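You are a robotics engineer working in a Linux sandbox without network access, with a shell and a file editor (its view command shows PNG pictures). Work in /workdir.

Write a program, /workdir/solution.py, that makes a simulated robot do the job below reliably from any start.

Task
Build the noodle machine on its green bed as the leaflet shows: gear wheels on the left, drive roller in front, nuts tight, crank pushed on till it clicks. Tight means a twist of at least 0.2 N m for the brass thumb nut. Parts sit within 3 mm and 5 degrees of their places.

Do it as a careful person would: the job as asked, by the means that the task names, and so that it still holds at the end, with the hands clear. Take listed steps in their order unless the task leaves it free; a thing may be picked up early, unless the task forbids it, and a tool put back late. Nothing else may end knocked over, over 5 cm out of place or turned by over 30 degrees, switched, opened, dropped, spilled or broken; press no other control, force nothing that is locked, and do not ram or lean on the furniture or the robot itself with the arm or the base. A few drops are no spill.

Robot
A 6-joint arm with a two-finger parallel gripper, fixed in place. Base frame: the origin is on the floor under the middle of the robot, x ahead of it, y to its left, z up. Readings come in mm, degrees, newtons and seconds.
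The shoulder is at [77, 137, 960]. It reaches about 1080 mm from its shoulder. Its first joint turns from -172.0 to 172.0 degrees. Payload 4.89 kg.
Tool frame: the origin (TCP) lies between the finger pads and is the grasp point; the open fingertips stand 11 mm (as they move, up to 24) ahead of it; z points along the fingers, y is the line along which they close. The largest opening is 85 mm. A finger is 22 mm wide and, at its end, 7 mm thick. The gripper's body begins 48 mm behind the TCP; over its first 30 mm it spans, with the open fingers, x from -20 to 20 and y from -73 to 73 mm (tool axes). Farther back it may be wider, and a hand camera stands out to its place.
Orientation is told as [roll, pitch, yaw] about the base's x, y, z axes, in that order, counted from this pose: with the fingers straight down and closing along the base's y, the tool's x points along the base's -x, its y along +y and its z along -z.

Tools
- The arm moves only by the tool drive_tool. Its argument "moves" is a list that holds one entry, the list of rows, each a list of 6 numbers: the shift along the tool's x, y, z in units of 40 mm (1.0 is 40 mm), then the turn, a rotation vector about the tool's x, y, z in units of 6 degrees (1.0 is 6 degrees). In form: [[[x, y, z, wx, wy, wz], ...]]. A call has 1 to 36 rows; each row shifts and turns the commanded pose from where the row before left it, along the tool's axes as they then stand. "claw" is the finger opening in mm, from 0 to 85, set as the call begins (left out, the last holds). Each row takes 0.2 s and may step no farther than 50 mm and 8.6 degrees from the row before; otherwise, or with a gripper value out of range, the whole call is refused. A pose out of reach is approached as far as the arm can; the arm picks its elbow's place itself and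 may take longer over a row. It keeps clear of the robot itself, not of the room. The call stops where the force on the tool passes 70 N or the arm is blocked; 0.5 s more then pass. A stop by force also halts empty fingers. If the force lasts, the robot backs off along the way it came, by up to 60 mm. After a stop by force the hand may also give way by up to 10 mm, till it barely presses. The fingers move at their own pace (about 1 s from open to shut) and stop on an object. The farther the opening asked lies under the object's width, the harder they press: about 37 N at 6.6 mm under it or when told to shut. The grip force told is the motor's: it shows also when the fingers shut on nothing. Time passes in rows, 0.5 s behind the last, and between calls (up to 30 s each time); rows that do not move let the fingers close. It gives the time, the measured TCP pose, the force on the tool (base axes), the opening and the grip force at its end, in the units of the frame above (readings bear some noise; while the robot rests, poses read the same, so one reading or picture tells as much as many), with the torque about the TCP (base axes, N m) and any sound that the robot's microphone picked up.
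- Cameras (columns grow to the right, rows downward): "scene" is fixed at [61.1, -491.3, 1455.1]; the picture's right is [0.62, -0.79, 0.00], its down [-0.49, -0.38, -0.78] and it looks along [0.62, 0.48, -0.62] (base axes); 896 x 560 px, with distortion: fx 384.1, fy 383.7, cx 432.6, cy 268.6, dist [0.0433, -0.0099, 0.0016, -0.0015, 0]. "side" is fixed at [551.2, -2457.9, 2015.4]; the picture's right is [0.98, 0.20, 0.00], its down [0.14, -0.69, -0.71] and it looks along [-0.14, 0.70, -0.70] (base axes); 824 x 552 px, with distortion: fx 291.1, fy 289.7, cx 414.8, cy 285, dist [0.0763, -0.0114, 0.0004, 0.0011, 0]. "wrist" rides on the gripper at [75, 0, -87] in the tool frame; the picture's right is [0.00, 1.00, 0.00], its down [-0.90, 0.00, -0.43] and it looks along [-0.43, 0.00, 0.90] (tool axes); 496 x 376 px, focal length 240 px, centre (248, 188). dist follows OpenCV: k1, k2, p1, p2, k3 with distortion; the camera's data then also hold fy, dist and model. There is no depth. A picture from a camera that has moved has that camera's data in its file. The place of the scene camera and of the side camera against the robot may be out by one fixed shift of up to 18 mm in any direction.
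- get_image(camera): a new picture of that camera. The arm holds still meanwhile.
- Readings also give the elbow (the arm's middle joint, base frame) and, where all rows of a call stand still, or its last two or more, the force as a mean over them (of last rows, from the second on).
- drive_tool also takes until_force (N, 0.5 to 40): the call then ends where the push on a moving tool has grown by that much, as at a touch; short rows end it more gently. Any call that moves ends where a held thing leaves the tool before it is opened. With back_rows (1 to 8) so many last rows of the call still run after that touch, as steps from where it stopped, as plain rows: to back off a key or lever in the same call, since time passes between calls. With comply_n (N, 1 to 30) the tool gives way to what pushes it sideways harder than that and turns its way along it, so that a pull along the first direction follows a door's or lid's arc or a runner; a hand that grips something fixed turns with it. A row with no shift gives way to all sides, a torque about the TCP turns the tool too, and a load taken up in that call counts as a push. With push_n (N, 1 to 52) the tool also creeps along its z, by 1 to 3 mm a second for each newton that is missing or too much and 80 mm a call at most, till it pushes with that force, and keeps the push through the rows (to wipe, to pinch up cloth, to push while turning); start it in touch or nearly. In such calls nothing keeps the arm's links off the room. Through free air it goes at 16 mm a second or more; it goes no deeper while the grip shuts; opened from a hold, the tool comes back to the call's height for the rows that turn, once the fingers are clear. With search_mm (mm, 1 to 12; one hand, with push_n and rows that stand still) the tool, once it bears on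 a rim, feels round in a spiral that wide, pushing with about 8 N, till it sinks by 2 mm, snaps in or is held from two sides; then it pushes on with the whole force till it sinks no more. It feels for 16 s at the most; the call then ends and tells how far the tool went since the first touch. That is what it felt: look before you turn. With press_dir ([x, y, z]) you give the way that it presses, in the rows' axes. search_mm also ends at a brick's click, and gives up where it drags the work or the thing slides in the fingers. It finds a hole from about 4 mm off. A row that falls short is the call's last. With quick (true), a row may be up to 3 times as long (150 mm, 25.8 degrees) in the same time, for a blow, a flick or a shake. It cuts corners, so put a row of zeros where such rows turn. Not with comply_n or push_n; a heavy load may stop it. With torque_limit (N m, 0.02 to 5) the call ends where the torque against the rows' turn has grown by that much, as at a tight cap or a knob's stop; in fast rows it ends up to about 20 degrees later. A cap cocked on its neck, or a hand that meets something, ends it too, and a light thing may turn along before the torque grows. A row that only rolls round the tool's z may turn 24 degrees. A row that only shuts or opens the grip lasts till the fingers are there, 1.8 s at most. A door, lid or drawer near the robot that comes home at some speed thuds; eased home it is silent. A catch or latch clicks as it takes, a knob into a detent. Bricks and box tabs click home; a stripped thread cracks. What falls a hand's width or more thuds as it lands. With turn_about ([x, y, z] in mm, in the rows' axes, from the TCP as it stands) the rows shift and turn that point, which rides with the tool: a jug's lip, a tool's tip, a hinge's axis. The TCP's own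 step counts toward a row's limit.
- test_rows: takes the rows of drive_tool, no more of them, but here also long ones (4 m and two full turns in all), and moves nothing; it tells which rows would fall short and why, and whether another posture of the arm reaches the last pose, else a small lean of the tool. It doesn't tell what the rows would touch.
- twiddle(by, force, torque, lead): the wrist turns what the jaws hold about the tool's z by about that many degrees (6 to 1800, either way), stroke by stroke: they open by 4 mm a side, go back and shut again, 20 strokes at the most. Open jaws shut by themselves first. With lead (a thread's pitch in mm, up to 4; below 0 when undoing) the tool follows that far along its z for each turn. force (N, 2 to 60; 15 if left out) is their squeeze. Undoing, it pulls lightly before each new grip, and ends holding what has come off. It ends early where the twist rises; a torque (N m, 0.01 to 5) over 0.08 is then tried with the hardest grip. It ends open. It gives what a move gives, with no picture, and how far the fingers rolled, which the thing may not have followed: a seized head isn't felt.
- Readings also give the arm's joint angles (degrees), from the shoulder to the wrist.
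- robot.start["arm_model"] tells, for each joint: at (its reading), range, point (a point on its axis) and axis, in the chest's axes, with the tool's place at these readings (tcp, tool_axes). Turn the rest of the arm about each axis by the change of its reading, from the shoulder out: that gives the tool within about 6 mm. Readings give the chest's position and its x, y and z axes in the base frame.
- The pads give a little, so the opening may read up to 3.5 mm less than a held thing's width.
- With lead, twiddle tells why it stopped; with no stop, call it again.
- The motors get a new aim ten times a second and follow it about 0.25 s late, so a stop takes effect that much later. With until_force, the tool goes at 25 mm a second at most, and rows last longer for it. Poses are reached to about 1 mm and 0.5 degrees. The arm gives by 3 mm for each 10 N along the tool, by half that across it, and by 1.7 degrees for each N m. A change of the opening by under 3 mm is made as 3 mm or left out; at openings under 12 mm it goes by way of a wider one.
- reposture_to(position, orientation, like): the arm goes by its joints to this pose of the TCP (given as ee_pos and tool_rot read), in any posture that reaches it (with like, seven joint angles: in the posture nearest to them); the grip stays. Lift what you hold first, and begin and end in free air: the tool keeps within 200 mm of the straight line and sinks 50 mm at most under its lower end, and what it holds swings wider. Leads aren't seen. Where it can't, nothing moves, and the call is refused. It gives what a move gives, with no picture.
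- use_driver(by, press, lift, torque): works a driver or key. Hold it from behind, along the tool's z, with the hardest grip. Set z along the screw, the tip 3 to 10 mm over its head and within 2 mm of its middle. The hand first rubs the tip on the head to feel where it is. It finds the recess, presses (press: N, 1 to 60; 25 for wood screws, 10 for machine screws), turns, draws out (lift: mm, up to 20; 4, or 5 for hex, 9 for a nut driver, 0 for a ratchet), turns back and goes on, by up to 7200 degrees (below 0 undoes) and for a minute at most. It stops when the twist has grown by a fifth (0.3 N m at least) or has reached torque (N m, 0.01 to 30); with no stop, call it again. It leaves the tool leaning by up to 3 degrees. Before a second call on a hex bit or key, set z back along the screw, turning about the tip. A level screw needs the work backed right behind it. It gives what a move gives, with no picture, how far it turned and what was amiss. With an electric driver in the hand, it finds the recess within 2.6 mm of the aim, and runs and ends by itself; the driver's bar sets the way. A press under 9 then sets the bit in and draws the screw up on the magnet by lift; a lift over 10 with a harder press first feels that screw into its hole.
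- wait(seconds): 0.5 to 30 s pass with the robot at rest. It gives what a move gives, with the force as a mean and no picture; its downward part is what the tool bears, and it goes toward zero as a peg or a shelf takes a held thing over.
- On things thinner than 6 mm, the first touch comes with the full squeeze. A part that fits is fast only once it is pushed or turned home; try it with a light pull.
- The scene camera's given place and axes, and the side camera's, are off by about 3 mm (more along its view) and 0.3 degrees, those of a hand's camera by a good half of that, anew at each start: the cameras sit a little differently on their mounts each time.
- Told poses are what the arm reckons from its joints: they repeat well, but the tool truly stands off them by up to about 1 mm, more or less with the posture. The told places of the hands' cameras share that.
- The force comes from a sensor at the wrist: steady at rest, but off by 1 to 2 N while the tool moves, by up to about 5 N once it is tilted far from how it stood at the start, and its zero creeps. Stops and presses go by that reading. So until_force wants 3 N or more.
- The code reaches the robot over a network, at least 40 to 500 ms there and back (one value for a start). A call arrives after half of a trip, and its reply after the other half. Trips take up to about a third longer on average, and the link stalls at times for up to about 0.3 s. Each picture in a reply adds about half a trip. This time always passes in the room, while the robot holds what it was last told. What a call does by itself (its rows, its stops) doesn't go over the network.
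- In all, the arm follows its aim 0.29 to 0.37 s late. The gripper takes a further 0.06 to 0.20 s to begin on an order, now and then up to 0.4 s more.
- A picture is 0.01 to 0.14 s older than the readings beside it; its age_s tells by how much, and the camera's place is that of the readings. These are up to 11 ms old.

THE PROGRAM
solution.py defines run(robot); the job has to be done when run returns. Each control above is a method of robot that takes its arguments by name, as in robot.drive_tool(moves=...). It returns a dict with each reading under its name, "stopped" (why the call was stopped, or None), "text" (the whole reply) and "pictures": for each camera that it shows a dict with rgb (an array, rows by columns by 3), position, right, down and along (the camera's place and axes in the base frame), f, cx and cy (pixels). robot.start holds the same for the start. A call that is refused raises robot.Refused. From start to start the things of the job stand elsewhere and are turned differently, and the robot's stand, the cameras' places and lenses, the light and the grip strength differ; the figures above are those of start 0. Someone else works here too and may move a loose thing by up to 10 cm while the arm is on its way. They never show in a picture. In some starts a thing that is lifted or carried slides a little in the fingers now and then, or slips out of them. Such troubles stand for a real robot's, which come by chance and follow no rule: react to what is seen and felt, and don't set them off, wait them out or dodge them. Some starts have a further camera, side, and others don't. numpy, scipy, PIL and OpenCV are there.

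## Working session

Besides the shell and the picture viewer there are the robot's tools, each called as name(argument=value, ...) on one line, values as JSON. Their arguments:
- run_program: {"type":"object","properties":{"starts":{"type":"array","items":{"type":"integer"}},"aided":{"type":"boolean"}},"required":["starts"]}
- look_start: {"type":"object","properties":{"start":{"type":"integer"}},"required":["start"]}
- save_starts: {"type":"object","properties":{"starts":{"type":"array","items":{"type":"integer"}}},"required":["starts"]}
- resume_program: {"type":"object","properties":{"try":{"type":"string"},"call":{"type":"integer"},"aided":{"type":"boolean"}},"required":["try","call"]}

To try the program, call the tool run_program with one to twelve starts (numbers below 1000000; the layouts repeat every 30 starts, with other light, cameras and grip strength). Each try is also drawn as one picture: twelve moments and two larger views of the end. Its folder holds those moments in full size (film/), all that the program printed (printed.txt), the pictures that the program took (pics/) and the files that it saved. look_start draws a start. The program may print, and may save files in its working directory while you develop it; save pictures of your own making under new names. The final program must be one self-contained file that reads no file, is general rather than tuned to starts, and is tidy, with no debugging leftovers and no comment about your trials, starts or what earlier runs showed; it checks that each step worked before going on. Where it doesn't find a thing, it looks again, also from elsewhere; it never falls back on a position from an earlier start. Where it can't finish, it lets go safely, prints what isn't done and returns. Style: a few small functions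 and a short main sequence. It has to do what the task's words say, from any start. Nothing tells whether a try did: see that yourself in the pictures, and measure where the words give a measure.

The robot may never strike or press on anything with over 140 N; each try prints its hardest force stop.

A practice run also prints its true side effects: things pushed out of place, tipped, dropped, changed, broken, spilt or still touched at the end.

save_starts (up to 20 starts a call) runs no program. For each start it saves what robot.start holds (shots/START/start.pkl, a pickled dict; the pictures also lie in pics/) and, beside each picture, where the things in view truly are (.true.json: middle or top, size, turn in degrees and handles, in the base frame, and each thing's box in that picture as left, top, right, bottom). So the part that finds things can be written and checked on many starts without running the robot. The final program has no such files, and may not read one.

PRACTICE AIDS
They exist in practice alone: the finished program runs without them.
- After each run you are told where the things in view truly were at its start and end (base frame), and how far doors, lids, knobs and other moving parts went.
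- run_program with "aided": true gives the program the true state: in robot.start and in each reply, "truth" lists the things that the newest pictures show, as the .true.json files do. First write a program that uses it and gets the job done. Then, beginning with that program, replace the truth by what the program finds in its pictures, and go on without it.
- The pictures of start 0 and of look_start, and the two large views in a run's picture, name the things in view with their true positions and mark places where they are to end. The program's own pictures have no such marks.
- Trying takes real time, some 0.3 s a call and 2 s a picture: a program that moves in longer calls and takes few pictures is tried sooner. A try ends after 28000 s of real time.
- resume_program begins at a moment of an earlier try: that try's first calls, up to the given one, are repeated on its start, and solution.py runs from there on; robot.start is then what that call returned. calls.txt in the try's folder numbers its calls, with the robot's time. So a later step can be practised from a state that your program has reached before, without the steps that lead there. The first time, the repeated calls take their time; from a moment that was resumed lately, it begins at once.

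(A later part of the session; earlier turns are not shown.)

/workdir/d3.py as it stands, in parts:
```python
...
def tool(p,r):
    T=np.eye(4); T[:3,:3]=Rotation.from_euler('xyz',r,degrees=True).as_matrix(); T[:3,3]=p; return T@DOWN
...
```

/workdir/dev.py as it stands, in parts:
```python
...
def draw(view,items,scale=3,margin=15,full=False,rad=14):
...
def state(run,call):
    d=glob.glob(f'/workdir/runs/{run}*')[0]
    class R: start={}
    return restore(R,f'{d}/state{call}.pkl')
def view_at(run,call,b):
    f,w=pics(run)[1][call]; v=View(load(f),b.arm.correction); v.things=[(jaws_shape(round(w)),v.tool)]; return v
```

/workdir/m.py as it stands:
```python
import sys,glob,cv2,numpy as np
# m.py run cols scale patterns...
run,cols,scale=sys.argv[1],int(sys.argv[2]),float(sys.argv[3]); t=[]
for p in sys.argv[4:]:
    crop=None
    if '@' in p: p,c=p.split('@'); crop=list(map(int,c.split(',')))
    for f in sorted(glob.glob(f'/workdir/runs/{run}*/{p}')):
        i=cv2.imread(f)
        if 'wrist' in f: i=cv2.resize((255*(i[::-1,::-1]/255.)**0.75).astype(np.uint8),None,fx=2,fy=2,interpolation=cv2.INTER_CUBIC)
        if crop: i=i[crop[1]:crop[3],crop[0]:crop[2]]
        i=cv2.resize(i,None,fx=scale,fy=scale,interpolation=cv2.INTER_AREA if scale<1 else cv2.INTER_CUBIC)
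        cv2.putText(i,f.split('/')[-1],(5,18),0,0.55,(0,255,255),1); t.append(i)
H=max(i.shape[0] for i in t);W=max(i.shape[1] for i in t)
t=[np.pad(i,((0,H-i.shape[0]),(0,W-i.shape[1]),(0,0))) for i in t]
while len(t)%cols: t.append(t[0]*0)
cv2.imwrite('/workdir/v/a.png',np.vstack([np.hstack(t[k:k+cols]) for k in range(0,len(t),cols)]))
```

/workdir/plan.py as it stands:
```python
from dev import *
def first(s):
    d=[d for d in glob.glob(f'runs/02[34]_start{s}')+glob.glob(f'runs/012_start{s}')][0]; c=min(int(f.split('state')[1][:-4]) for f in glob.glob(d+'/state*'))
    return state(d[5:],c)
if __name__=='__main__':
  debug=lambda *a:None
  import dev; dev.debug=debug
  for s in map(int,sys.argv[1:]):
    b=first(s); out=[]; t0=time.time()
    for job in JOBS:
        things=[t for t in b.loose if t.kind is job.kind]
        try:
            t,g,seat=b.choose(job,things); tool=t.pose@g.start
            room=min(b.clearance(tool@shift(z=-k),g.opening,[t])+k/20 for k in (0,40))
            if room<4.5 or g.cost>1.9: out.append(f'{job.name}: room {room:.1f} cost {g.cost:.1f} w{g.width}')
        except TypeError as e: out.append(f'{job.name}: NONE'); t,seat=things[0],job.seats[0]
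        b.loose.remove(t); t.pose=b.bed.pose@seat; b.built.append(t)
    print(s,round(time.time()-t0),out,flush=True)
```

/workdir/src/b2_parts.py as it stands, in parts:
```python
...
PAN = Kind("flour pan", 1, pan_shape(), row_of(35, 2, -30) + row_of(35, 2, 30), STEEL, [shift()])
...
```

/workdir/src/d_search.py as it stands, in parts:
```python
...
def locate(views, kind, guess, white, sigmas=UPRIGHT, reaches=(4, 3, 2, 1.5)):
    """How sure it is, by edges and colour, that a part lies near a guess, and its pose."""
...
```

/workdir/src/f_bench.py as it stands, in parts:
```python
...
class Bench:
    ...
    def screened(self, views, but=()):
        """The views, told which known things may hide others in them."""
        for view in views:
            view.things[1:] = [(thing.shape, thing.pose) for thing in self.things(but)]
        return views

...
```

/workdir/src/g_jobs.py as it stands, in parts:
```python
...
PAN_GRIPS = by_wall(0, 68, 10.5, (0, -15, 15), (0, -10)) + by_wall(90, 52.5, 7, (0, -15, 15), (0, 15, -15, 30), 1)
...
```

run_program(starts=[31,33,34,19,20,21,22,23,24,25])

```text
start 31: the program ran to its end; ended at 1224 s after 472 calls; force stops 0; side effects: nm cheek0 is still touched; picture: runs/025_start31/film.png
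truly, at the start (base frame, mm): flour pan middle [634.0, 356.0, 751.0], turned 11.0 degrees; side cheek middle [299.0, 366.0, 768.0], turned -85.0 degrees; bearing block middle [318.0, 86.0, 760.0], turned 78.0 degrees; top bar middle [359.0, 337.0, 752.0], turned 97.0 degrees; side cheek middle [639.0, 222.0, 768.0], turned -4.0 degrees; bearing block middle [616.0, 110.0, 760.0], turned -38.0 degrees; top bar middle [449.0, 133.0, 752.0], turned -110.0 degrees; noodle comb middle [352.0, 548.0, 773.0], turned -91.0 degrees; noodle comb middle [384.0, 547.0, 773.0], turned -91.0 degrees; grooved roller middle [424.0, 551.0, 780.0], turned -1.0 degrees; grooved roller middle [469.0, 549.0, 780.0], turned -1.0 degrees; long drive roller middle [518.0, 540.0, 780.0], turned -1.0 degrees; short smooth roller middle [572.0, 547.0, 780.0], turned -1.0 degrees; dough hopper middle [792.0, 581.0, 760.0], turned 56.0 degrees; brass thumb nut middle [370.0, -14.0, 748.0], turned -104.0 degrees; brass thumb nut middle [508.0, 47.0, 748.0], turned -95.0 degrees
truly, at the end (base frame, mm): flour pan middle [430.0, 315.0, 770.0], turned 63.0 degrees; side cheek middle [466.0, 386.0, 914.0], turned 180.0 degrees; bearing block middle [318.0, 86.0, 760.0], turned 78.0 degrees; top bar middle [359.0, 338.0, 752.0], turned 97.0 degrees; side cheek middle [639.0, 222.0, 768.0], turned -4.0 degrees; bearing block middle [616.0, 110.0, 760.0], turned -38.0 degrees; top bar middle [449.0, 133.0, 752.0], turned -110.0 degrees; noodle comb middle [352.0, 548.0, 773.0], turned -91.0 degrees; noodle comb middle [384.0, 547.0, 773.0], turned -91.0 degrees; grooved roller middle [424.0, 551.0, 780.0], turned -1.0 degrees; grooved roller middle [469.0, 549.0, 780.0], turned -1.0 degrees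; long drive roller middle [518.0, 540.0, 780.0], turned -1.0 degrees; short smooth roller middle [572.0, 547.0, 780.0], turned -1.0 degrees; dough hopper middle [792.0, 581.0, 760.0], turned 56.0 degrees; brass thumb nut middle [370.0, -14.0, 748.0], turned -104.0 degrees; brass thumb nut middle [508.0, 47.0, 748.0], turned -95.0 degrees
r/exp.py').read(),dict(globals(),robot=robot,fresh=fresh))
    ~~~~^^^^^^^^^^^^^^^^^^^^^^^^^^^^^^^^^^^^^^^^^^^^^^^^^^^^^^^^^^^^^^^^^^^^^^^^
  File "<string>", line 4, in <module>
  File "solution.py", line 1497, in complete
    raise Trouble(reason)
<run_path>.Trouble: the side cheek does not go in

real 2076

start 33: the program ran to its end; ended at 1603 s after 403 calls; force stops 0; side effects: none; picture: runs/025_start33/film.png
truly, at the start (base frame, mm): flour pan middle [729.0, -310.0, 751.0], turned -41.0 degrees; side cheek middle [581.0, -262.0, 768.0], turned 108.0 degrees; bearing block middle [636.0, -10.0, 760.0], turned 55.0 degrees; top bar middle [446.0, -250.0, 752.0], turned -37.0 degrees; side cheek middle [472.0, -138.0, 768.0], turned -130.0 degrees; bearing block middle [808.0, -219.0, 760.0], turned 126.0 degrees; top bar middle [541.0, -364.0, 752.0], turned -18.0 degrees; noodle comb middle [793.0, 62.0, 773.0], turned -131.0 degrees; noodle comb middle [818.0, 42.0, 773.0], turned -131.0 degrees; grooved roller middle [850.0, 19.0, 780.0], turned -41.0 degrees; grooved roller middle [884.0, -10.0, 780.0], turned -41.0 degrees; long drive roller middle [917.0, -49.0, 780.0], turned -41.0 degrees; short smooth roller middle [962.0, -77.0, 780.0], turned -41.0 degrees; dough hopper middle [1101.0, -219.0, 760.0], turned 65.0 degrees; brass thumb nut middle [411.0, -289.0, 748.0], turned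 -125.0 degrees; brass thumb nut middle [346.0, -232.0, 748.0], turned -98.0 degrees
truly, at the end (base frame, mm): flour pan middle [662.0, -137.0, 765.0], turned 44.0 degrees; side cheek middle [614.0, -184.0, 781.0], turned 135.0 degrees; bearing block middle [615.0, -185.0, 829.0], turned -45.0 degrees; top bar middle [708.0, -92.0, 861.0], turned -45.0 degrees; side cheek middle [708.0, -90.0, 781.0], turned 135.0 degrees; bearing block middle [708.0, -91.0, 829.0], turned 135.0 degrees; top bar middle [615.0, -185.0, 861.0], turned -45.0 degrees; noodle comb middle [683.0, -159.0, 793.0], turned -135.0 degrees; noodle comb middle [639.0, -115.0, 793.0], turned -135.0 degrees; grooved roller middle [673.0, -144.0, 803.0], turned -45.0 degrees; grooved roller middle [655.0, -125.0, 803.0], turned -45.0 degrees; long drive roller middle [646.0, -127.0, 843.0], turned 135.0 degrees; short smooth roller middle [678.0, -148.0, 843.0], turned -45.0 degrees; dough hopper middle [662.0, -137.0, 883.0], turned -135.0 degrees; brass thumb nut middle [675.0, -59.0, 871.0], turned 178.0 degrees; brass thumb nut middle [582.0, -152.0, 871.0], turned -166.0 degrees
ALL DONE
real 2298

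start 34: the program ran to its end; ended at 1862 s after 541 calls; force stops 0; side effects: none; picture: runs/025_start34/film.png
truly, at the start (base frame, mm): flour pan middle [629.0, 215.0, 751.0], turned 4.0 degrees; side cheek middle [365.0, 93.0, 768.0], turned -16.0 degrees; bearing block middle [402.0, 19.0, 760.0], turned 175.0 degrees; top bar middle [439.0, -41.0, 752.0], turned 4.0 degrees; side cheek middle [324.0, 303.0, 768.0], turned -118.0 degrees; bearing block middle [593.0, 14.0, 760.0], turned 109.0 degrees; top bar middle [660.0, 32.0, 752.0], turned 94.0 degrees; noodle comb middle [343.0, 483.0, 773.0], turned -95.0 degrees; noodle comb middle [375.0, 480.0, 773.0], turned -95.0 degrees; grooved roller middle [414.0, 481.0, 780.0], turned -5.0 degrees; grooved roller middle [459.0, 477.0, 780.0], turned -5.0 degrees; long drive roller middle [508.0, 463.0, 780.0], turned -5.0 degrees; short smooth roller middle [562.0, 467.0, 780.0], turned -5.0 degrees; dough hopper middle [690.0, 463.0, 760.0], turned -162.0 degrees; brass thumb nut middle [366.0, -106.0, 748.0], turned -66.0 degrees; brass thumb nut middle [444.0, -119.0, 748.0], turned -94.0 degrees
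truly, at the end (base frame, mm): flour pan middle [464.0, 219.0, 765.0], turned 90.0 degrees; side cheek middle [465.0, 154.0, 781.0], turned 0.0 degrees; bearing block middle [465.0, 154.0, 829.0], turned 180.0 degrees; top bar middle [466.0, 286.0, 861.0], turned 0.0 degrees; side cheek middle [464.0, 286.0, 781.0], turned -180.0 degrees; bearing block middle [465.0, 286.0, 829.0], turned -180.0 degrees; top bar middle [466.0, 154.0, 861.0], turned 180.0 degrees; noodle comb middle [496.0, 221.0, 793.0], turned -90.0 degrees; noodle comb middle [433.0, 221.0, 793.0], turned -90.0 degrees; grooved roller middle [478.0, 224.0, 803.0], turned 0.0 degrees; grooved roller middle [452.0, 224.0, 803.0], turned 0.0 degrees; long drive roller middle [447.0, 216.0, 843.0], turned 180.0 degrees; short smooth roller middle [483.0, 224.0, 843.0], turned 0.0 degrees; dough hopper middle [465.0, 221.0, 883.0], turned -90.0 degrees; brass thumb nut middle [511.0, 286.0, 871.0], turned -92.0 degrees; brass thumb nut middle [511.0, 154.0, 871.0], turned -121.0 degrees
ALL DONE
real 2627

start 19: the program ran to its end; ended at 1599 s after 408 calls; force stops 0; side effects: none; picture: runs/025_start19/film.png
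truly, at the start (base frame, mm): flour pan middle [634.0, 176.0, 751.0], turned 172.0 degrees; side cheek middle [364.0, 117.0, 768.0], turned 156.0 degrees; bearing block middle [401.0, 33.0, 760.0], turned 1.0 degrees; top bar middle [400.0, -17.0, 752.0], turned 3.0 degrees; side cheek middle [579.0, 29.0, 768.0], turned -13.0 degrees; bearing block middle [673.0, 23.0, 760.0], turned -88.0 degrees; top bar middle [577.0, -30.0, 752.0], turned 4.0 degrees; noodle comb middle [403.0, 494.0, 773.0], turned -117.0 degrees; noodle comb middle [432.0, 479.0, 773.0], turned -117.0 degrees; grooved roller middle [469.0, 466.0, 780.0], turned -27.0 degrees; grooved roller middle [509.0, 445.0, 780.0], turned -27.0 degrees; long drive roller middle [549.0, 415.0, 780.0], turned -27.0 degrees; short smooth roller middle [601.0, 398.0, 780.0], turned -27.0 degrees; dough hopper middle [799.0, 443.0, 760.0], turned -161.0 degrees; brass thumb nut middle [301.0, -5.0, 748.0], turned -98.0 degrees; brass thumb nut middle [424.0, -115.0, 748.0], turned -101.0 degrees
truly, at the end (base frame, mm): flour pan middle [465.0, 221.0, 765.0], turned -91.0 degrees; side cheek middle [464.0, 286.0, 781.0], turned -180.0 degrees; bearing block middle [465.0, 286.0, 829.0], turned 0.0 degrees; top bar middle [464.0, 154.0, 861.0], turned 0.0 degrees; side cheek middle [464.0, 154.0, 781.0], turned 0.0 degrees; bearing block middle [465.0, 154.0, 829.0], turned 0.0 degrees; top bar middle [466.0, 286.0, 861.0], turned 0.0 degrees; noodle comb middle [495.0, 220.0, 793.0], turned -90.0 degrees; noodle comb middle [433.0, 220.0, 793.0], turned -90.0 degrees; grooved roller middle [478.0, 225.0, 803.0], turned 0.0 degrees; grooved roller middle [451.0, 224.0, 803.0], turned 0.0 degrees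; long drive roller middle [446.0, 217.0, 843.0], turned 180.0 degrees; short smooth roller middle [483.0, 225.0, 843.0], turned 0.0 degrees; dough hopper middle [465.0, 221.0, 883.0], turned -90.0 degrees; brass thumb nut middle [419.0, 286.0, 871.0], turned -125.0 degrees; brass thumb nut middle [511.0, 154.0, 871.0], turned -130.0 degrees
ALL DONE
real 2246

start 20: the program ran to its end; ended at 1796 s after 470 calls; force stops 0; side effects: none; picture: runs/025_start20/film.png
truly, at the start (base frame, mm): flour pan middle [708.0, -188.0, 751.0], turned -41.0 degrees; side cheek middle [429.0, -170.0, 768.0], turned -73.0 degrees; bearing block middle [323.0, -119.0, 760.0], turned -150.0 degrees; top bar middle [461.0, 16.0, 752.0], turned -137.0 degrees; side cheek middle [624.0, -268.0, 768.0], turned -51.0 degrees; bearing block middle [554.0, -307.0, 760.0], turned -23.0 degrees; top bar middle [430.0, -272.0, 752.0], turned -51.0 degrees; noodle comb middle [671.0, 165.0, 773.0], turned -129.0 degrees; noodle comb middle [696.0, 145.0, 773.0], turned -129.0 degrees; grooved roller middle [729.0, 123.0, 780.0], turned -39.0 degrees; grooved roller middle [764.0, 95.0, 780.0], turned -39.0 degrees; long drive roller middle [797.0, 57.0, 780.0], turned -39.0 degrees; short smooth roller middle [844.0, 30.0, 780.0], turned -39.0 degrees; dough hopper middle [992.0, -45.0, 760.0], turned 120.0 degrees; brass thumb nut middle [351.0, -197.0, 748.0], turned -171.0 degrees; brass thumb nut middle [348.0, -283.0, 748.0], turned 2.0 degrees
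truly, at the end (base frame, mm): flour pan middle [591.0, -67.0, 765.0], turned 45.0 degrees; side cheek middle [543.0, -113.0, 781.0], turned -45.0 degrees; bearing block middle [638.0, -21.0, 829.0], turned 135.0 degrees; top bar middle [544.0, -115.0, 861.0], turned 135.0 degrees; side cheek middle [637.0, -20.0, 781.0], turned -45.0 degrees; bearing block middle [543.0, -113.0, 829.0], turned -45.0 degrees; top bar middle [637.0, -21.0, 861.0], turned -45.0 degrees; noodle comb middle [612.0, -89.0, 793.0], turned -135.0 degrees; noodle comb middle [568.0, -45.0, 793.0], turned -135.0 degrees; grooved roller middle [603.0, -72.0, 803.0], turned -45.0 degrees; grooved roller middle [584.0, -55.0, 803.0], turned -45.0 degrees; long drive roller middle [574.0, -56.0, 843.0], turned 134.0 degrees; short smooth roller middle [607.0, -77.0, 843.0], turned -46.0 degrees; dough hopper middle [591.0, -68.0, 883.0], turned -135.0 degrees; brass thumb nut middle [670.0, -53.0, 871.0], turned 123.0 degrees; brass thumb nut middle [605.0, 12.0, 871.0], turned -68.0 degrees
ALL DONE
real 2575

start 21: the program ran to its end; ended at 1625 s after 464 calls; force stops 0; side effects: none; picture: runs/025_start21/film.png
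truly, at the start (base frame, mm): flour pan middle [678.0, -362.0, 751.0], turned -50.0 degrees; side cheek middle [357.0, -337.0, 768.0], turned 128.0 degrees; bearing block middle [435.0, -148.0, 760.0], turned -148.0 degrees; top bar middle [348.0, -415.0, 752.0], turned -53.0 degrees; side cheek middle [581.0, -454.0, 768.0], turned -53.0 degrees; bearing block middle [467.0, -365.0, 760.0], turned -47.0 degrees; top bar middle [488.0, -497.0, 752.0], turned -51.0 degrees; noodle comb middle [626.0, -2.0, 773.0], turned -129.0 degrees; noodle comb middle [651.0, -22.0, 773.0], turned -129.0 degrees; grooved roller middle [684.0, -43.0, 780.0], turned -39.0 degrees; grooved roller middle [719.0, -71.0, 780.0], turned -39.0 degrees; long drive roller middle [752.0, -110.0, 780.0], turned -39.0 degrees; short smooth roller middle [799.0, -137.0, 780.0], turned -39.0 degrees; dough hopper middle [922.0, -237.0, 760.0], turned 69.0 degrees; brass thumb nut middle [239.0, -383.0, 748.0], turned -123.0 degrees; brass thumb nut middle [303.0, -441.0, 748.0], turned -132.0 degrees
truly, at the end (base frame, mm): flour pan middle [556.0, -243.0, 765.0], turned 45.0 degrees; side cheek middle [602.0, -197.0, 781.0], turned 135.0 degrees; bearing block middle [602.0, -197.0, 829.0], turned 135.0 degrees; top bar middle [602.0, -198.0, 861.0], turned -45.0 degrees; side cheek middle [508.0, -290.0, 781.0], turned -45.0 degrees; bearing block middle [509.0, -290.0, 829.0], turned -45.0 degrees; top bar middle [508.0, -291.0, 861.0], turned -45.0 degrees; noodle comb middle [576.0, -266.0, 793.0], turned -135.0 degrees; noodle comb middle [533.0, -222.0, 793.0], turned -135.0 degrees; grooved roller middle [569.0, -249.0, 803.0], turned -45.0 degrees; grooved roller middle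 [548.0, -231.0, 803.0], turned -45.0 degrees; long drive roller middle [539.0, -233.0, 843.0], turned 135.0 degrees; short smooth roller middle [571.0, -253.0, 843.0], turned -45.0 degrees; dough hopper middle [555.0, -243.0, 883.0], turned -135.0 degrees; brass thumb nut middle [541.0, -323.0, 871.0], turned 77.0 degrees; brass thumb nut middle [476.0, -258.0, 871.0], turned 71.0 degrees
ALL DONE
real 2323

start 22: the program ran to its end; ended at 1709 s after 438 calls; force stops 0; side effects: none; picture: runs/025_start22/film.png
truly, at the start (base frame, mm): flour pan middle [722.0, -190.0, 751.0], turned -49.0 degrees; side cheek middle [429.0, -35.0, 768.0], turned 50.0 degrees; bearing block middle [523.0, -201.0, 760.0], turned -29.0 degrees; top bar middle [390.0, -162.0, 752.0], turned 42.0 degrees; side cheek middle [607.0, -360.0, 768.0], turned 40.0 degrees; bearing block middle [513.0, -279.0, 760.0], turned -40.0 degrees; top bar middle [476.0, -312.0, 752.0], turned -54.0 degrees; noodle comb middle [710.0, 154.0, 773.0], turned -142.0 degrees; noodle comb middle [729.0, 129.0, 773.0], turned -142.0 degrees; grooved roller middle [757.0, 100.0, 780.0], turned -52.0 degrees; grooved roller middle [784.0, 65.0, 780.0], turned -52.0 degrees; long drive roller middle [808.0, 20.0, 780.0], turned -52.0 degrees; short smooth roller middle [847.0, -17.0, 780.0], turned -52.0 degrees; dough hopper middle [999.0, -118.0, 760.0], turned 88.0 degrees; brass thumb nut middle [317.0, -126.0, 748.0], turned 94.0 degrees; brass thumb nut middle [377.0, -241.0, 748.0], turned 141.0 degrees
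truly, at the end (base frame, mm): flour pan middle [591.0, -68.0, 765.0], turned -136.0 degrees; side cheek middle [543.0, -113.0, 781.0], turned -45.0 degrees; bearing block middle [544.0, -113.0, 829.0], turned -45.0 degrees; top bar middle [637.0, -21.0, 861.0], turned -46.0 degrees; side cheek middle [637.0, -20.0, 781.0], turned -45.0 degrees; bearing block middle [637.0, -20.0, 829.0], turned -45.0 degrees; top bar middle [543.0, -114.0, 861.0], turned -45.0 degrees; noodle comb middle [612.0, -88.0, 793.0], turned -135.0 degrees; noodle comb middle [568.0, -45.0, 793.0], turned -135.0 degrees; grooved roller middle [603.0, -73.0, 803.0], turned -45.0 degrees; grooved roller middle [584.0, -54.0, 803.0], turned -45.0 degrees; long drive roller middle [575.0, -56.0, 843.0], turned 135.0 degrees; short smooth roller middle [607.0, -76.0, 843.0], turned -45.0 degrees; dough hopper middle [591.0, -67.0, 883.0], turned -135.0 degrees; brass thumb nut middle [511.0, -81.0, 871.0], turned 27.0 degrees; brass thumb nut middle [576.0, -146.0, 871.0], turned 71.0 degrees
ALL DONE
real 2474

start 23: the program ran to its end; ended at 1484 s after 407 calls; force stops 0; side effects: none; picture: runs/025_start23/film.png
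truly, at the start (base frame, mm): flour pan middle [628.0, 281.0, 751.0], turned -8.0 degrees; side cheek middle [342.0, 83.0, 768.0], turned 40.0 degrees; bearing block middle [322.0, 197.0, 760.0], turned 40.0 degrees; top bar middle [458.0, 67.0, 752.0], turned -59.0 degrees; side cheek middle [621.0, 157.0, 768.0], turned 170.0 degrees; bearing block middle [622.0, 82.0, 760.0], turned -26.0 degrees; top bar middle [582.0, 15.0, 752.0], turned 0.0 degrees; noodle comb middle [398.0, 499.0, 773.0], turned -81.0 degrees; noodle comb middle [429.0, 503.0, 773.0], turned -81.0 degrees; grooved roller middle [468.0, 514.0, 780.0], turned 9.0 degrees; grooved roller middle [512.0, 521.0, 780.0], turned 9.0 degrees; long drive roller middle [563.0, 520.0, 780.0], turned 9.0 degrees; short smooth roller middle [614.0, 536.0, 780.0], turned 9.0 degrees; dough hopper middle [767.0, 516.0, 760.0], turned 8.0 degrees; brass thumb nut middle [358.0, -63.0, 748.0], turned -112.0 degrees; brass thumb nut middle [322.0, 6.0, 748.0], turned -90.0 degrees
truly, at the end (base frame, mm): flour pan middle [465.0, 270.0, 765.0], turned 90.0 degrees; side cheek middle [464.0, 335.0, 781.0], turned 0.0 degrees; bearing block middle [465.0, 336.0, 829.0], turned 0.0 degrees; top bar middle [465.0, 203.0, 861.0], turned 0.0 degrees; side cheek middle [465.0, 203.0, 781.0], turned -180.0 degrees; bearing block middle [465.0, 203.0, 829.0], turned 0.0 degrees; top bar middle [466.0, 336.0, 861.0], turned 0.0 degrees; noodle comb middle [495.0, 270.0, 793.0], turned -90.0 degrees; noodle comb middle [433.0, 270.0, 793.0], turned -90.0 degrees; grooved roller middle [479.0, 275.0, 803.0], turned 0.0 degrees; grooved roller middle [451.0, 274.0, 803.0], turned 0.0 degrees; long drive roller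 middle [447.0, 267.0, 843.0], turned -180.0 degrees; short smooth roller middle [483.0, 275.0, 843.0], turned 0.0 degrees; dough hopper middle [465.0, 270.0, 883.0], turned 90.0 degrees; brass thumb nut middle [511.0, 336.0, 871.0], turned -136.0 degrees; brass thumb nut middle [419.0, 336.0, 871.0], turned -114.0 degrees
ALL DONE
real 2184

start 24: the program ran to its end; ended at 1640 s after 446 calls; force stops 0; side effects: none; picture: runs/025_start24/film.png
truly, at the start (base frame, mm): flour pan middle [710.0, -328.0, 751.0], turned 146.0 degrees; side cheek middle [497.0, -332.0, 768.0], turned -53.0 degrees; bearing block middle [420.0, -180.0, 760.0], turned -113.0 degrees; top bar middle [360.0, -312.0, 752.0], turned -25.0 degrees; side cheek middle [616.0, -437.0, 768.0], turned 130.0 degrees; bearing block middle [507.0, -422.0, 760.0], turned -53.0 degrees; top bar middle [476.0, -460.0, 752.0], turned -43.0 degrees; noodle comb middle [718.0, 18.0, 773.0], turned -153.0 degrees; noodle comb middle [733.0, -10.0, 773.0], turned -153.0 degrees; grooved roller middle [755.0, -43.0, 780.0], turned -63.0 degrees; grooved roller middle [775.0, -83.0, 780.0], turned -63.0 degrees; long drive roller middle [791.0, -132.0, 780.0], turned -63.0 degrees; short smooth roller middle [822.0, -175.0, 780.0], turned -63.0 degrees; dough hopper middle [972.0, -239.0, 760.0], turned -139.0 degrees; brass thumb nut middle [262.0, -356.0, 748.0], turned -141.0 degrees; brass thumb nut middle [316.0, -378.0, 748.0], turned -157.0 degrees
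truly, at the end (base frame, mm): flour pan middle [591.0, -209.0, 765.0], turned -135.0 degrees; side cheek middle [637.0, -161.0, 781.0], turned -45.0 degrees; bearing block middle [544.0, -256.0, 829.0], turned -45.0 degrees; top bar middle [637.0, -162.0, 861.0], turned -45.0 degrees; side cheek middle [543.0, -255.0, 781.0], turned 135.0 degrees; bearing block middle [638.0, -162.0, 829.0], turned -45.0 degrees; top bar middle [544.0, -255.0, 861.0], turned -45.0 degrees; noodle comb middle [613.0, -229.0, 793.0], turned -135.0 degrees; noodle comb middle [569.0, -186.0, 793.0], turned -135.0 degrees; grooved roller middle [603.0, -215.0, 803.0], turned -45.0 degrees; grooved roller middle [584.0, -196.0, 803.0], turned -45.0 degrees; long drive roller middle [575.0, -198.0, 843.0], turned 135.0 degrees; short smooth roller middle [608.0, -218.0, 843.0], turned -45.0 degrees; dough hopper middle [591.0, -209.0, 883.0], turned -135.0 degrees; brass thumb nut middle [576.0, -288.0, 871.0], turned 146.0 degrees; brass thumb nut middle [605.0, -129.0, 871.0], turned 132.0 degrees
ALL DONE
real 2329

start 25: the program ran to its end; ended at 1534 s after 397 calls; force stops 0; side effects: none; picture: runs/025_start25/film.png
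truly, at the start (base frame, mm): flour pan middle [791.0, -245.0, 751.0], turned -49.0 degrees; side cheek middle [560.0, -236.0, 768.0], turned -30.0 degrees; bearing block middle [475.0, -144.0, 760.0], turned -159.0 degrees; top bar middle [414.0, -233.0, 752.0], turned -27.0 degrees; side cheek middle [704.0, -340.0, 768.0], turned 121.0 degrees; bearing block middle [646.0, -363.0, 760.0], turned -41.0 degrees; top bar middle [635.0, -415.0, 752.0], turned -44.0 degrees; noodle comb middle [763.0, 145.0, 773.0], turned -140.0 degrees; noodle comb middle [784.0, 121.0, 773.0], turned -140.0 degrees; grooved roller middle [812.0, 94.0, 780.0], turned -50.0 degrees; grooved roller middle [842.0, 60.0, 780.0], turned -50.0 degrees; long drive roller middle [868.0, 16.0, 780.0], turned -50.0 degrees; short smooth roller middle [908.0, -19.0, 780.0], turned -50.0 degrees; dough hopper middle [1014.0, -117.0, 760.0], turned 110.0 degrees; brass thumb nut middle [507.0, -292.0, 748.0], turned 122.0 degrees; brass thumb nut middle [460.0, -317.0, 748.0], turned -122.0 degrees
truly, at the end (base frame, mm): flour pan middle [661.0, -138.0, 765.0], turned 45.0 degrees; side cheek middle [707.0, -91.0, 781.0], turned -45.0 degrees; bearing block middle [708.0, -91.0, 829.0], turned 135.0 degrees; top bar middle [614.0, -185.0, 861.0], turned -45.0 degrees; side cheek middle [614.0, -184.0, 781.0], turned 135.0 degrees; bearing block middle [614.0, -185.0, 829.0], turned -45.0 degrees; top bar middle [709.0, -91.0, 861.0], turned -45.0 degrees; noodle comb middle [682.0, -159.0, 793.0], turned -135.0 degrees; noodle comb middle [639.0, -115.0, 793.0], turned -135.0 degrees; grooved roller middle [673.0, -144.0, 803.0], turned -45.0 degrees; grooved roller middle [655.0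, -124.0, 803.0], turned -45.0 degrees; long drive roller middle [646.0, -127.0, 843.0], turned 135.0 degrees; short smooth roller middle [677.0, -149.0, 843.0], turned -44.0 degrees; dough hopper middle [661.0, -138.0, 883.0], turned -135.0 degrees; brass thumb nut middle [740.0, -124.0, 871.0], turned 42.0 degrees; brass thumb nut middle [675.0, -59.0, 871.0], turned 167.0 degrees
ALL DONE
real 2309
```

```bash
cd /workdir; grep -a -c leant runs/025*/replies.txt | tr '\n' ' '; for d in runs/025_*; do echo "## $(basename $d) searched=$(grep -a -c searched $d/log.txt)"; grep -a 'TROUBLE\|pushed\|put down' $d/log.txt | cut -c1-150 | head -8; done
```

```text
runs/025_start19/replies.txt:0 runs/025_start20/replies.txt:0 runs/025_start21/replies.txt:0 runs/025_start22/replies.txt:0 runs/025_start23/replies.txt:0 runs/025_start24/replies.txt:0 runs/025_start25/replies.txt:0 runs/025_start31/replies.txt:0 runs/025_start33/replies.txt:0 runs/025_start34/replies.txt:0 ## 025_start19 searched=1
[337] put down [412.2  -64.65 740.  ] [0. 0. 1.] [ 0.18  0.33  0.24 -0.09 -0.07  0.22]
## 025_start20 searched=4
## 025_start21 searched=5
[443] TROUBLE crank the fingers did not close on the crank [ 477.53 -609.03  807.31] 18.0
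## 025_start22 searched=1
[36] TROUBLE flour pan the flour pan has slid too far in the fingers [538.   -27.35 802.28] 3.1
[42] put down [ 713.62 -180.02  740.  ] [0. 0. 1.] [ -4.51   0.08 -10.57   0.25  -0.01  -0.2 ]
[239] TROUBLE left top bar the fingers did not close on the top bar [ 478.22 -311.76  816.89] 30.7
## 025_start23 searched=0
[340] put down [357.6  -63.74 740.  ] [0. 0. 1.] [-0.98  0.29  0.64 -0.28  0.14  0.07]
## 025_start24 searched=1
## 025_start25 searched=1
## 025_start31 searched=24
[89] TROUBLE left side cheek the side cheek does not go in [466.37 386.14 941.11] 20.1
[93] put down [634.71 357.02 740.  ] [0. 0. 1.] [-0.03  0.32  0.35  0.03 -0.17  0.16]
[142] TROUBLE left side cheek the side cheek does not go in [464.54 386.08 941.62] 20.1
[146] put down [634.71 357.02 740.  ] [0. 0. 1.] [-0.65  0.01  0.69 -0.1   0.11  0.03]
[196] TROUBLE left side cheek the side cheek does not go in [461.25 386.9  944.38] 20.1
[202] put down [634.71 357.02 740.  ] [0. 0. 1.] [-0.53 -0.1   1.1  -0.1  -0.11  0.27]
[253] TROUBLE left side cheek the side cheek does not go in [466.39 386.24 941.51] 20.1
[257] put down [634.71 357.02 740.  ] [0. 0. 1.] [-0.45 -0.21  0.66  0.25 -0.03  0.14]
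## 025_start33 searched=3
## 025_start34 searched=3
[31] TROUBLE flour pan the fingers did not close on the flour pan [634.41 147.67 815.16] 16.1
[67] TROUBLE flour pan the flour pan has slid too far in the fingers [533.18 217.58 799.87] 2.8
[71] put down [629.51 215.06 740.  ] [0. 0. 1.] [ 0.46  0.33 -7.13 -0.04 -0.04 -0.36]
[85] TROUBLE flour pan a part has slipped out of the fingers [480.28 241.28 926.96] 0.0
[169] TROUBLE flour pan the flour pan does not go in [395.6  218.97 806.04] 3.1
[174] put down [629.5  215.06 740.  ] [0. 0. 1.] [-0.17  0.7   2.23  0.02  0.21  0.07]
```

```bash
cd /workdir && sed -n '/===== flour/,/===== left side/p' runs/025_start31/log.txt | grep -av '  see' | cut -c1-150 | head -50
```

```text
[24] ===== flour pan
[24] choose 0.0 0.0 3 [ -0.  -68.   34.5] [ 0.  0. -1.]
[26] choose 0.0 0.0 3 [ -0.  -68.   34.5] [ 0.  0. -1.]
[29] gripped 2.7 [-0.39 -0.48  1.3 ] [-0.39  0.98 -0.05 -0.3   0.1   0.3 ]
[31] hold 0.55 [-0.08 -0.41 -0.42  0.06  0.33 -0.35] 2.7 [-0.26 -0.24 -1.38]
[33] hold 0.59 [ 0.68 -0.42 -1.01 -0.03  0.78 -0.38] 2.7 [ 0.17  0.04 -1.69]
[33] machine 0.45 [-0.01 -0.16 -0.15 -0.    0.    0.02]
[36] fall 0.0 [-0.53  0.01  0.35  0.14  0.11  0.1 ]
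[37] touched 6 11.16 4.06 [0.3 0.4 1.3]
[38] touched 9 4.06 4.06 [0.4 0.1 0.4]
[39] lowered 3.96 [-1.9  -0.69  9.92] False
[43] machine 0.77 [-0.09  0.01 -0.19 -0.    0.   -0.02]
[43] inspect flour pan 0.72 0.91 [ 2.32  0.33  1.39  0.15 -0.19 -0.9 ]
[45] machine 0.75 [ 0.17  0.09 -0.15  0.    0.    0.07]
[45] inspect flour pan 0.62 0.95 [ 0.8  -2.44 -1.24 -1.52 -0.94 -0.67]
[45] SAVED
[45] ===== left side cheek
```

```bash
cd /workdir && python3 m.py 025_start31 3 0.55 's033*' 's043*' 's045_*1.jpg' 's045_*3.jpg' ; ls runs/025_start31/s0[3-6]*| xargs -n1 basename | tr '\n' ' '; sed -n '/===== left side/,/^\[89\]/p' runs/025_start31/log.txt | grep -av '  see' | cut -c1-130 | head -22; for s in 22 34; do sed -n '/===== flour/,/TROUBLE flour pan the flour pan has slid/p' runs/025_start$s/log.txt | grep -av '  see' | cut -c1-130 | tail -14; done
```

```text
s031_002.jpg s033_003.jpg s033_004.jpg s043_005.jpg s043_006.jpg s045_007.jpg s045_008.jpg s047_009.jpg s052_010.jpg s054_011.jpg s054_012.jpg s066_013.jpg s066_014.jpg [45] ===== left side cheek
[45] choose 0.0 0.0 20 [-0.   0.  56.7] [ 0.  0. -1.]
[47] rack 0.7 [-0.61  0.39  0.12  0.    0.   -0.03]
[47] choose 0.0 0.0 20 [-0.   0.  56.7] [ 0.  0. -1.]
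[50] gripped 20.1 [-0.4  -0.24  0.23] [-0.24  0.09 -0.46 -0.1   0.3   0.02]
[52] hold 0.82 [ 0.52  0.02  0.6  -0.19 -0.66 -0.11] 20.1 [-0.22 -0.42 -3.7 ]
[54] hold 0.8 [-0.15 -0.03  0.32  0.11 -0.27  0.14] 20.1 [-0.23 -0.17 -3.49]
[54] machine 0.81 [-0.1   0.08  0.34  0.    0.   -0.08]
[55] fall 0.0 [-0.05  0.34 -0.48  0.02 -0.12  0.02]
[56] touched 6 127.98 26.58 [-0.1 -0.9 -1.6]
[57] touched 9 26.58 24.48 [-0.5  0.  -0.4]
[58] touched 12 24.48 24.48 [ 1.  -0.5 -1.7]
[59] searched 21.98 [  1.8    0.69 -21.96   0.72  -1.92  -0.06] stopped in row 6: it sank and bears again, or is held from two sid
[60] touched 6 21.98 22.48 [-0.1 -0.5 -1.7]
[61] touched 9 22.48 22.68 [ 0.3 -0.3 -1.2]
[62] touched 12 22.68 20.48 [ 0.7 -0.3 -0.9]
[63] touched 12 20.48 20.68 [-0.2 -0.3  0.5]
[66] hold 0.85 [-1.55 -0.14 -0.79 -0.32  3.27  0.03] 20.1 [-0.33  0.01 -3.49]
[66] machine 0.68 [-0.09 -0.21  0.12  0.    0.    0.03]
[69] fall 0.0 [ 0.93  0.   -0.24 -0.1  -0.05 -0.  ]
[70] touched 6 127.71 24.6 [ 1.2 -0.3 -2.3]
[71] touched 9 24.6 24.6 [-0.8 -0.3 -0.7]
[24] ===== flour pan
[24] choose 0.0 0.0 3 [  0.  -68.   34.5] [-0.  0. -1.]
[26] rack 0.73 [ 0.26 -0.57 -0.3  -0.   -0.   -0.02]
[26] choose 0.0 0.0 3 [  0.  -68.   34.5] [-0.  0. -1.]
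[29] gripped 2.9 [0.11 0.06 0.53] [-0.38  0.04 -0.49 -0.2  -0.1  -0.17]
[31] hold 0.48 [-4.92 -0.22  2.2   0.72 10.11  0.37] 2.9 [-0.03 -0.67 -1.94]
[33] hold 0.47 [-2.83  0.11  0.18  0.76 11.4   0.42] 3.1 [-0.59 -1.26  3.27]
[33] machine 0.32 [-0.01  0.35 -0.21  0.    0.   -0.03]
[36] fall None [ 0.22 -1.59 -3.84  0.55 -0.18  0.15]
[36] TROUBLE flour pan the flour pan has slid too far in the fingers [538.   -27.35 802.28] 3.1
[50] machine 0.82 [ 0.03 -0.2  -0.03  0.    0.   -0.01]
[50] inspect flour pan 0.82 1.27 [-1.04 -3.41  1.33  0.07 -0.11 -0.3 ]
[52] machine 0.75 [ 0.16  0.07 -0.05 -0.    0.    0.02]
[52] inspect flour pan 0.71 1.29 [-1.   -3.56  1.13 -0.41  0.22 -0.24]
[57] rack 0.68 [ 0.54  0.63 -0.1  -0.    0.   -0.05]
[57] rack 0.66 [-0.31 -0.48  0.14 -0.    0.    0.16]
[57] choose 4.36 0.0 3 [  0.  -68.   34.5] [-0.  0. -1.]
[59] choose 4.43 0.0 3 [  0.  -68.   34.5] [-0.  0. -1.]
[62] gripped 2.8 [-2.74 -0.13  0.59] [ 0.75 -1.85  0.61  0.22  0.12 -0.21]
[64] hold 0.44 [  1.38  -0.43   2.19  -0.46 -11.22  -0.23] 2.8 [-0.55 -0.06 -0.93]
[66] hold 0.6 [-0.08  0.14  0.52 -0.82 -1.33  0.68] 2.8 [ 0.33  0.18 -0.99]
[66] machine 0.52 [ 0.22 -0.22 -0.31  0.   -0.   -0.01]
[67] fall None [-0.39  0.11 -0.45  0.3  -0.16  0.14]
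[67] TROUBLE flour pan the flour pan has slid too far in the fingers [533.18 217.58 799.87] 2.8
```

View /workdir/v/a.png

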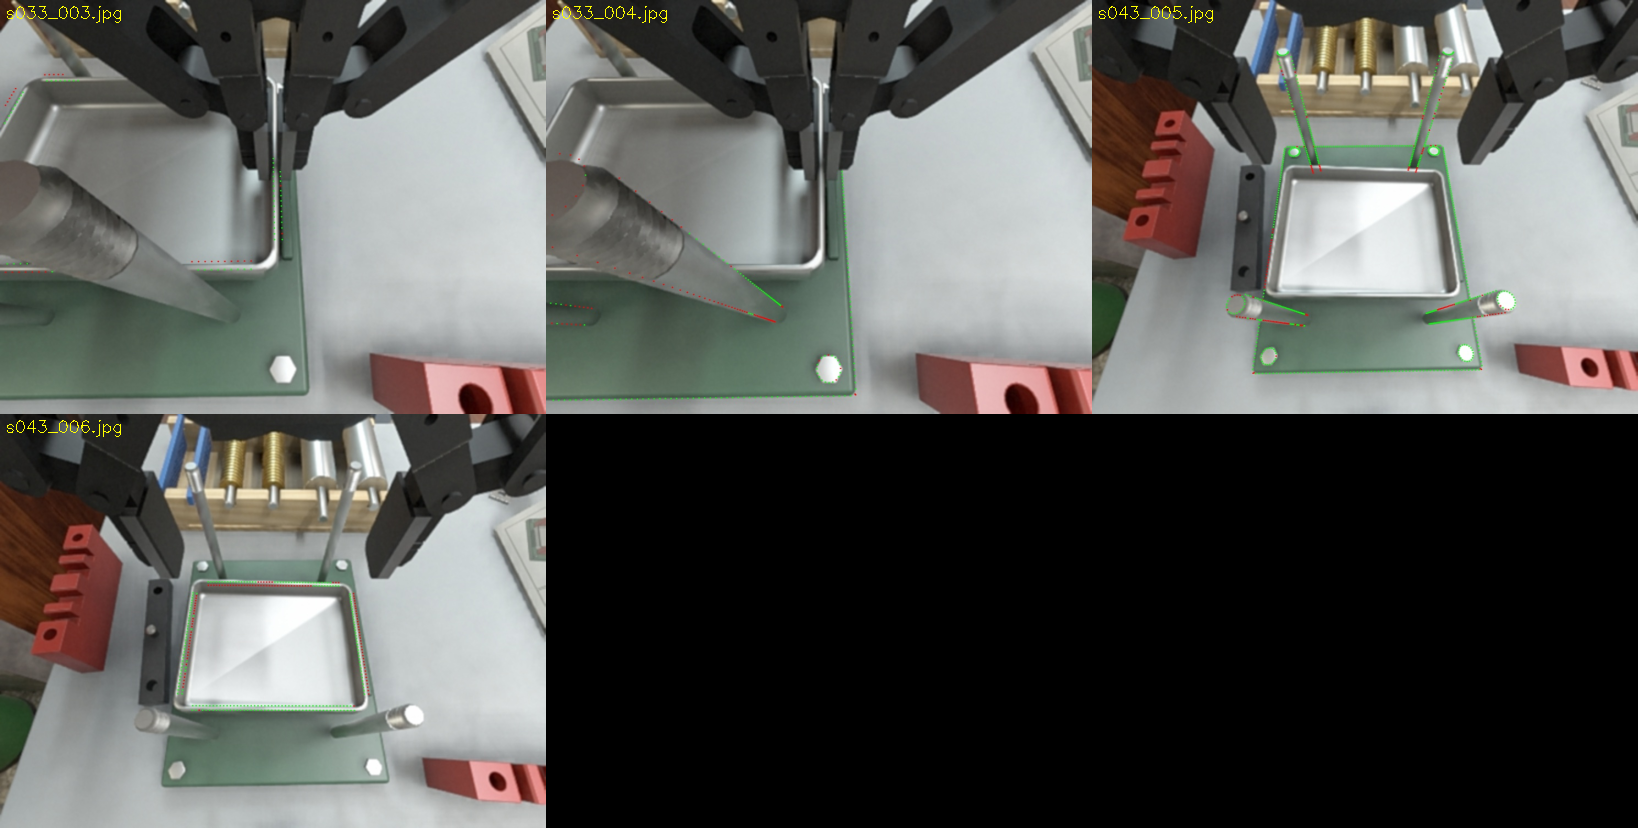

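```bash
cd /workdir && for d in runs/023_start? runs/025_*; do echo "$(basename $d): $(sed -n '/===== flour/,/===== left side/p' $d/log.txt | grep -a 'hold\|lowered\|inspect\|searched' | head -4 | sed 's/^\[[0-9]*\] //; s/  */ /g' | cut -c1-62 | tr '\n' '|')"; done; cat > d18.py <<'E'
from plan import *
run='025_start31'; b=state(run,24); ims=[]
v=view_at(run,26,b); pan=[t for t in b.loose if t.kind is PAN][0]; b.screened([v],[pan])
s,p=locate([v],PAN,pan.pose,b.white,(3,3,.3,.01,.01,3),(3,2,1.5)); print(s,p[:3,3])
ims.append(draw(v,[(PAN.shape,p)],4,rad=9,margin=8))
v=view_at(run,31,b); ims.append(draw(v,[(PAN.shape,v.tool@inv(PAN_GRIPS[0].tool)),(PAN.shape,v.tool@inv(PAN_GRIPS[2].tool))][:0],2.4,full=True)[100:760,:760])
cv2.imwrite('v/a.png',pad(ims,2))
E
python3 d18.py
```

```text
023_start1: hold 0.49 [ 0.01 -0.23 -0.27 -0.32 0.1 -0.16] 2.6 [ 0.33 -0.55|hold 0.4 [ 0.82 0.08 0.18 -0.48 2.18 0.67] 2.6 [ 0.77 -0.11 -1|lowered 3.85 [ 0.9 -0.7 -0.5] True|inspect flour pan 0.85 0.29 [ 0.83 0.16 -0.2 0.06 -0.48 0.35]|
023_start2: hold 0.54 [-1.1 0.62 1.01 -0.17 0.9 -0.03] 2.8 [ 0.01 -0.11 -0|hold 0.55 [-0.47 -0.07 -0.35 0.42 0.02 -0.3 ] 2.8 [-0.24 0.02 |lowered 2.41 [-0.51 0.36 4.52] False|inspect flour pan 0.87 1.23 [-0.94 -3.28 1.39 -0.28 -0.01 -0.4|
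023_start3: hold 0.69 [-0.48 -0.3 0.28 -0.17 -0.45 0.57] 2.8 [ 0.51 -0.23 |hold 0.39 [-0.16 0.56 -0.99 -0.16 1. -0.14] 2.8 [ 0.46 -0.29 -|lowered 3.08 [ 0.3 -0.2 0.7] True|inspect flour pan 0.76 1.39 [-0.94 3.84 1.29 -0.35 0.06 0.65]|
023_start4: hold 0.55 [-0.5 0.12 -0.12 -0.02 -0. -0.34] 2.9 [ 0.3 -0.13 -1|hold 0.33 [ 0.68 0.19 0.18 -0.33 -0.12 0.34] 2.9 [ 0.53 -0.24 |lowered 2.45 [-1.19 -0.52 4.57] True|inspect flour pan 0.87 1.15 [-0.38 2.83 1.95 0.36 0.55 -0.12]|
023_start5: hold 0.66 [ 0.75 -0.24 0.08 0.04 -1.65 0.03] 2.7 [ 0.01 -0.1 -|hold 0.31 [-0.27 0.15 -0.27 -0.63 0.76 -0.37] 2.7 [ 0.39 -0.29|lowered 0.33 [0.03 0.18 1.06] False|inspect flour pan 0.84 1.33 [ 1.99 3.24 1.18 0.71 -0.88 -0.51]|
023_start6: hold 0.6 [ 0.81 0.62 -1.67 -0.73 -0.56 -0.07] 2.7 [-0.22 0.03 |hold 0.55 [ 0.05 -0.02 0.12 -0.14 0.36 -0.08] 2.7 [ 0.54 -0.19|searched 4.4 [ 0.39 2.88 -4.44 0.73 -0.3 -0.21] stopped in row|inspect flour pan 0.78 0.75 [ 1.98 0.58 0.87 -0.39 0.45 0.18]|
025_start19: hold 0.66 [-0.38 0.35 -0.16 -0.02 -0.65 -0.75] 2.9 [-0.24 -0.2|hold 0.5 [-0.13 0.08 5.22 0.38 0.62 0.54] 2.9 [ 0.66 0.1 -1.54|lowered 0.21 [-0.14 -0.37 -0.69] False|inspect flour pan 0.72 0.68 [-1.58 0.5 -1.19 -0.68 0.44 -0.53]|
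025_start20: hold 0.53 [-0.08 -0. -0.56 0.63 2.28 0.11] 2.9 [ 0.03 0.56 -1.|hold 0.48 [-0.86 0.2 5.35 -0.21 -3.85 -0. ] 2.9 [ 0.44 0.39 -1|lowered -0.03 [ 0.01 0.81 -0.23] False|inspect flour pan 0.89 1.37 [-0.95 3.78 1.28 0.15 -0.33 0.15]|
025_start21: hold 0.56 [ 0.44 0.46 -0.33 -0.14 -0.34 0.47] 2.8 [-0.69 -0.48|hold 0.42 [ 0.35 -0.06 5.23 0.57 0.63 -0.3 ] 2.8 [-0.27 -0.87 |lowered 0.22 [-0.26 -0.83 -0.5 ] False|inspect flour pan 0.99 0.49 [-1.35 0.45 0.4 -0.24 -0.01 0.39]|
025_start22: hold 0.48 [-4.92 -0.22 2.2 0.72 10.11 0.37] 2.9 [-0.03 -0.67 -|hold 0.47 [-2.83 0.11 0.18 0.76 11.4 0.42] 3.1 [-0.59 -1.26 3.|hold 0.44 [-1.2 -0.2 -1.66 -0.35 1.16 0.54] 2.9 [-1.32 -1.13 3|hold 0.7 [-0.38 0.68 1.11 -0.41 -0.5 -0.29] 2.9 [-0.47 -0.46 -|
025_start23: hold 0.64 [-0.94 -0.17 0.9 0.42 0.81 0.08] 2.9 [ 0.07 -0.39 -1|hold 0.54 [ 0.79 0.05 0.6 0.27 1.07 -0.22] 2.9 [ 0.41 0.58 -1.|lowered 2.49 [ 1.08 -0.86 5.17] True|inspect flour pan 0.77 1.1 [ 0.11 3. 1.38 1.35 -0.76 0.03]|
025_start24: hold 0.58 [-0.81 0.59 -0.33 -0.25 -0.83 0.23] 2.7 [-0.61 -0.35|hold 0.72 [ 1.2 -0.02 1.45 0.38 0.3 -0.55] 2.7 [-0.06 -0.57 -1|lowered 2.14 [-1.89 -0.74 4.89] True|inspect flour pan 0.86 1.26 [ 0.87 3.54 0.95 -0.09 -0.72 -0.4 |
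025_start25: hold 0.69 [-0.04 0.04 -0.21 -0.51 -1.18 -0.1 ] 2.9 [-0.4 0.18 |hold 0.44 [-0.9 -0.01 5.41 0.64 1.85 0.77] 2.9 [-0.05 0.2 -1.6|lowered 0.2 [-0.25 0.41 -0.9 ] False|inspect flour pan 0.84 1.1 [ 0.3 2.93 1.46 0.5 -0.76 0.25]|
025_start31: hold 0.55 [-0.08 -0.41 -0.42 0.06 0.33 -0.35] 2.7 [-0.26 -0.24|hold 0.59 [ 0.68 -0.42 -1.01 -0.03 0.78 -0.38] 2.7 [ 0.17 0.04|lowered 3.96 [-1.9 -0.69 9.92] False|inspect flour pan 0.72 0.91 [ 2.32 0.33 1.39 0.15 -0.19 -0.9 ]|
025_start33: hold 0.58 [ 0.45 -0.46 0.87 0.15 -0.9 -0.69] 2.6 [-0.48 -0.07 |hold 0.56 [ 0.06 -0.58 0.61 0.2 1.59 0.27] 2.6 [ 0.08 0.06 -1.|searched 1.25 [-0.95 -1.01 -1.25 0.44 0.19 -0. ] stopped in ro|inspect flour pan 0.7 1.05 [-3.09 0.38 -0.39 0.17 0.73 -0.47]|
025_start34: hold 0.58 [ 0.14 0.7 4.36 -0.13 -2.27 0.35] 2.8 [-0.14 -0.32 -|hold 0.5 [ 0.64 0.12 -0.43 -0.12 -0.27 -0.73] 2.8 [ 0.11 0.02 |lowered 0.91 [-0.31 0.02 0.5 ] False|inspect flour pan 0.82 1.27 [-1.04 -3.41 1.33 0.07 -0.11 -0.3 |
0.6666755802841713 [635.29 357.71 740.39]
```

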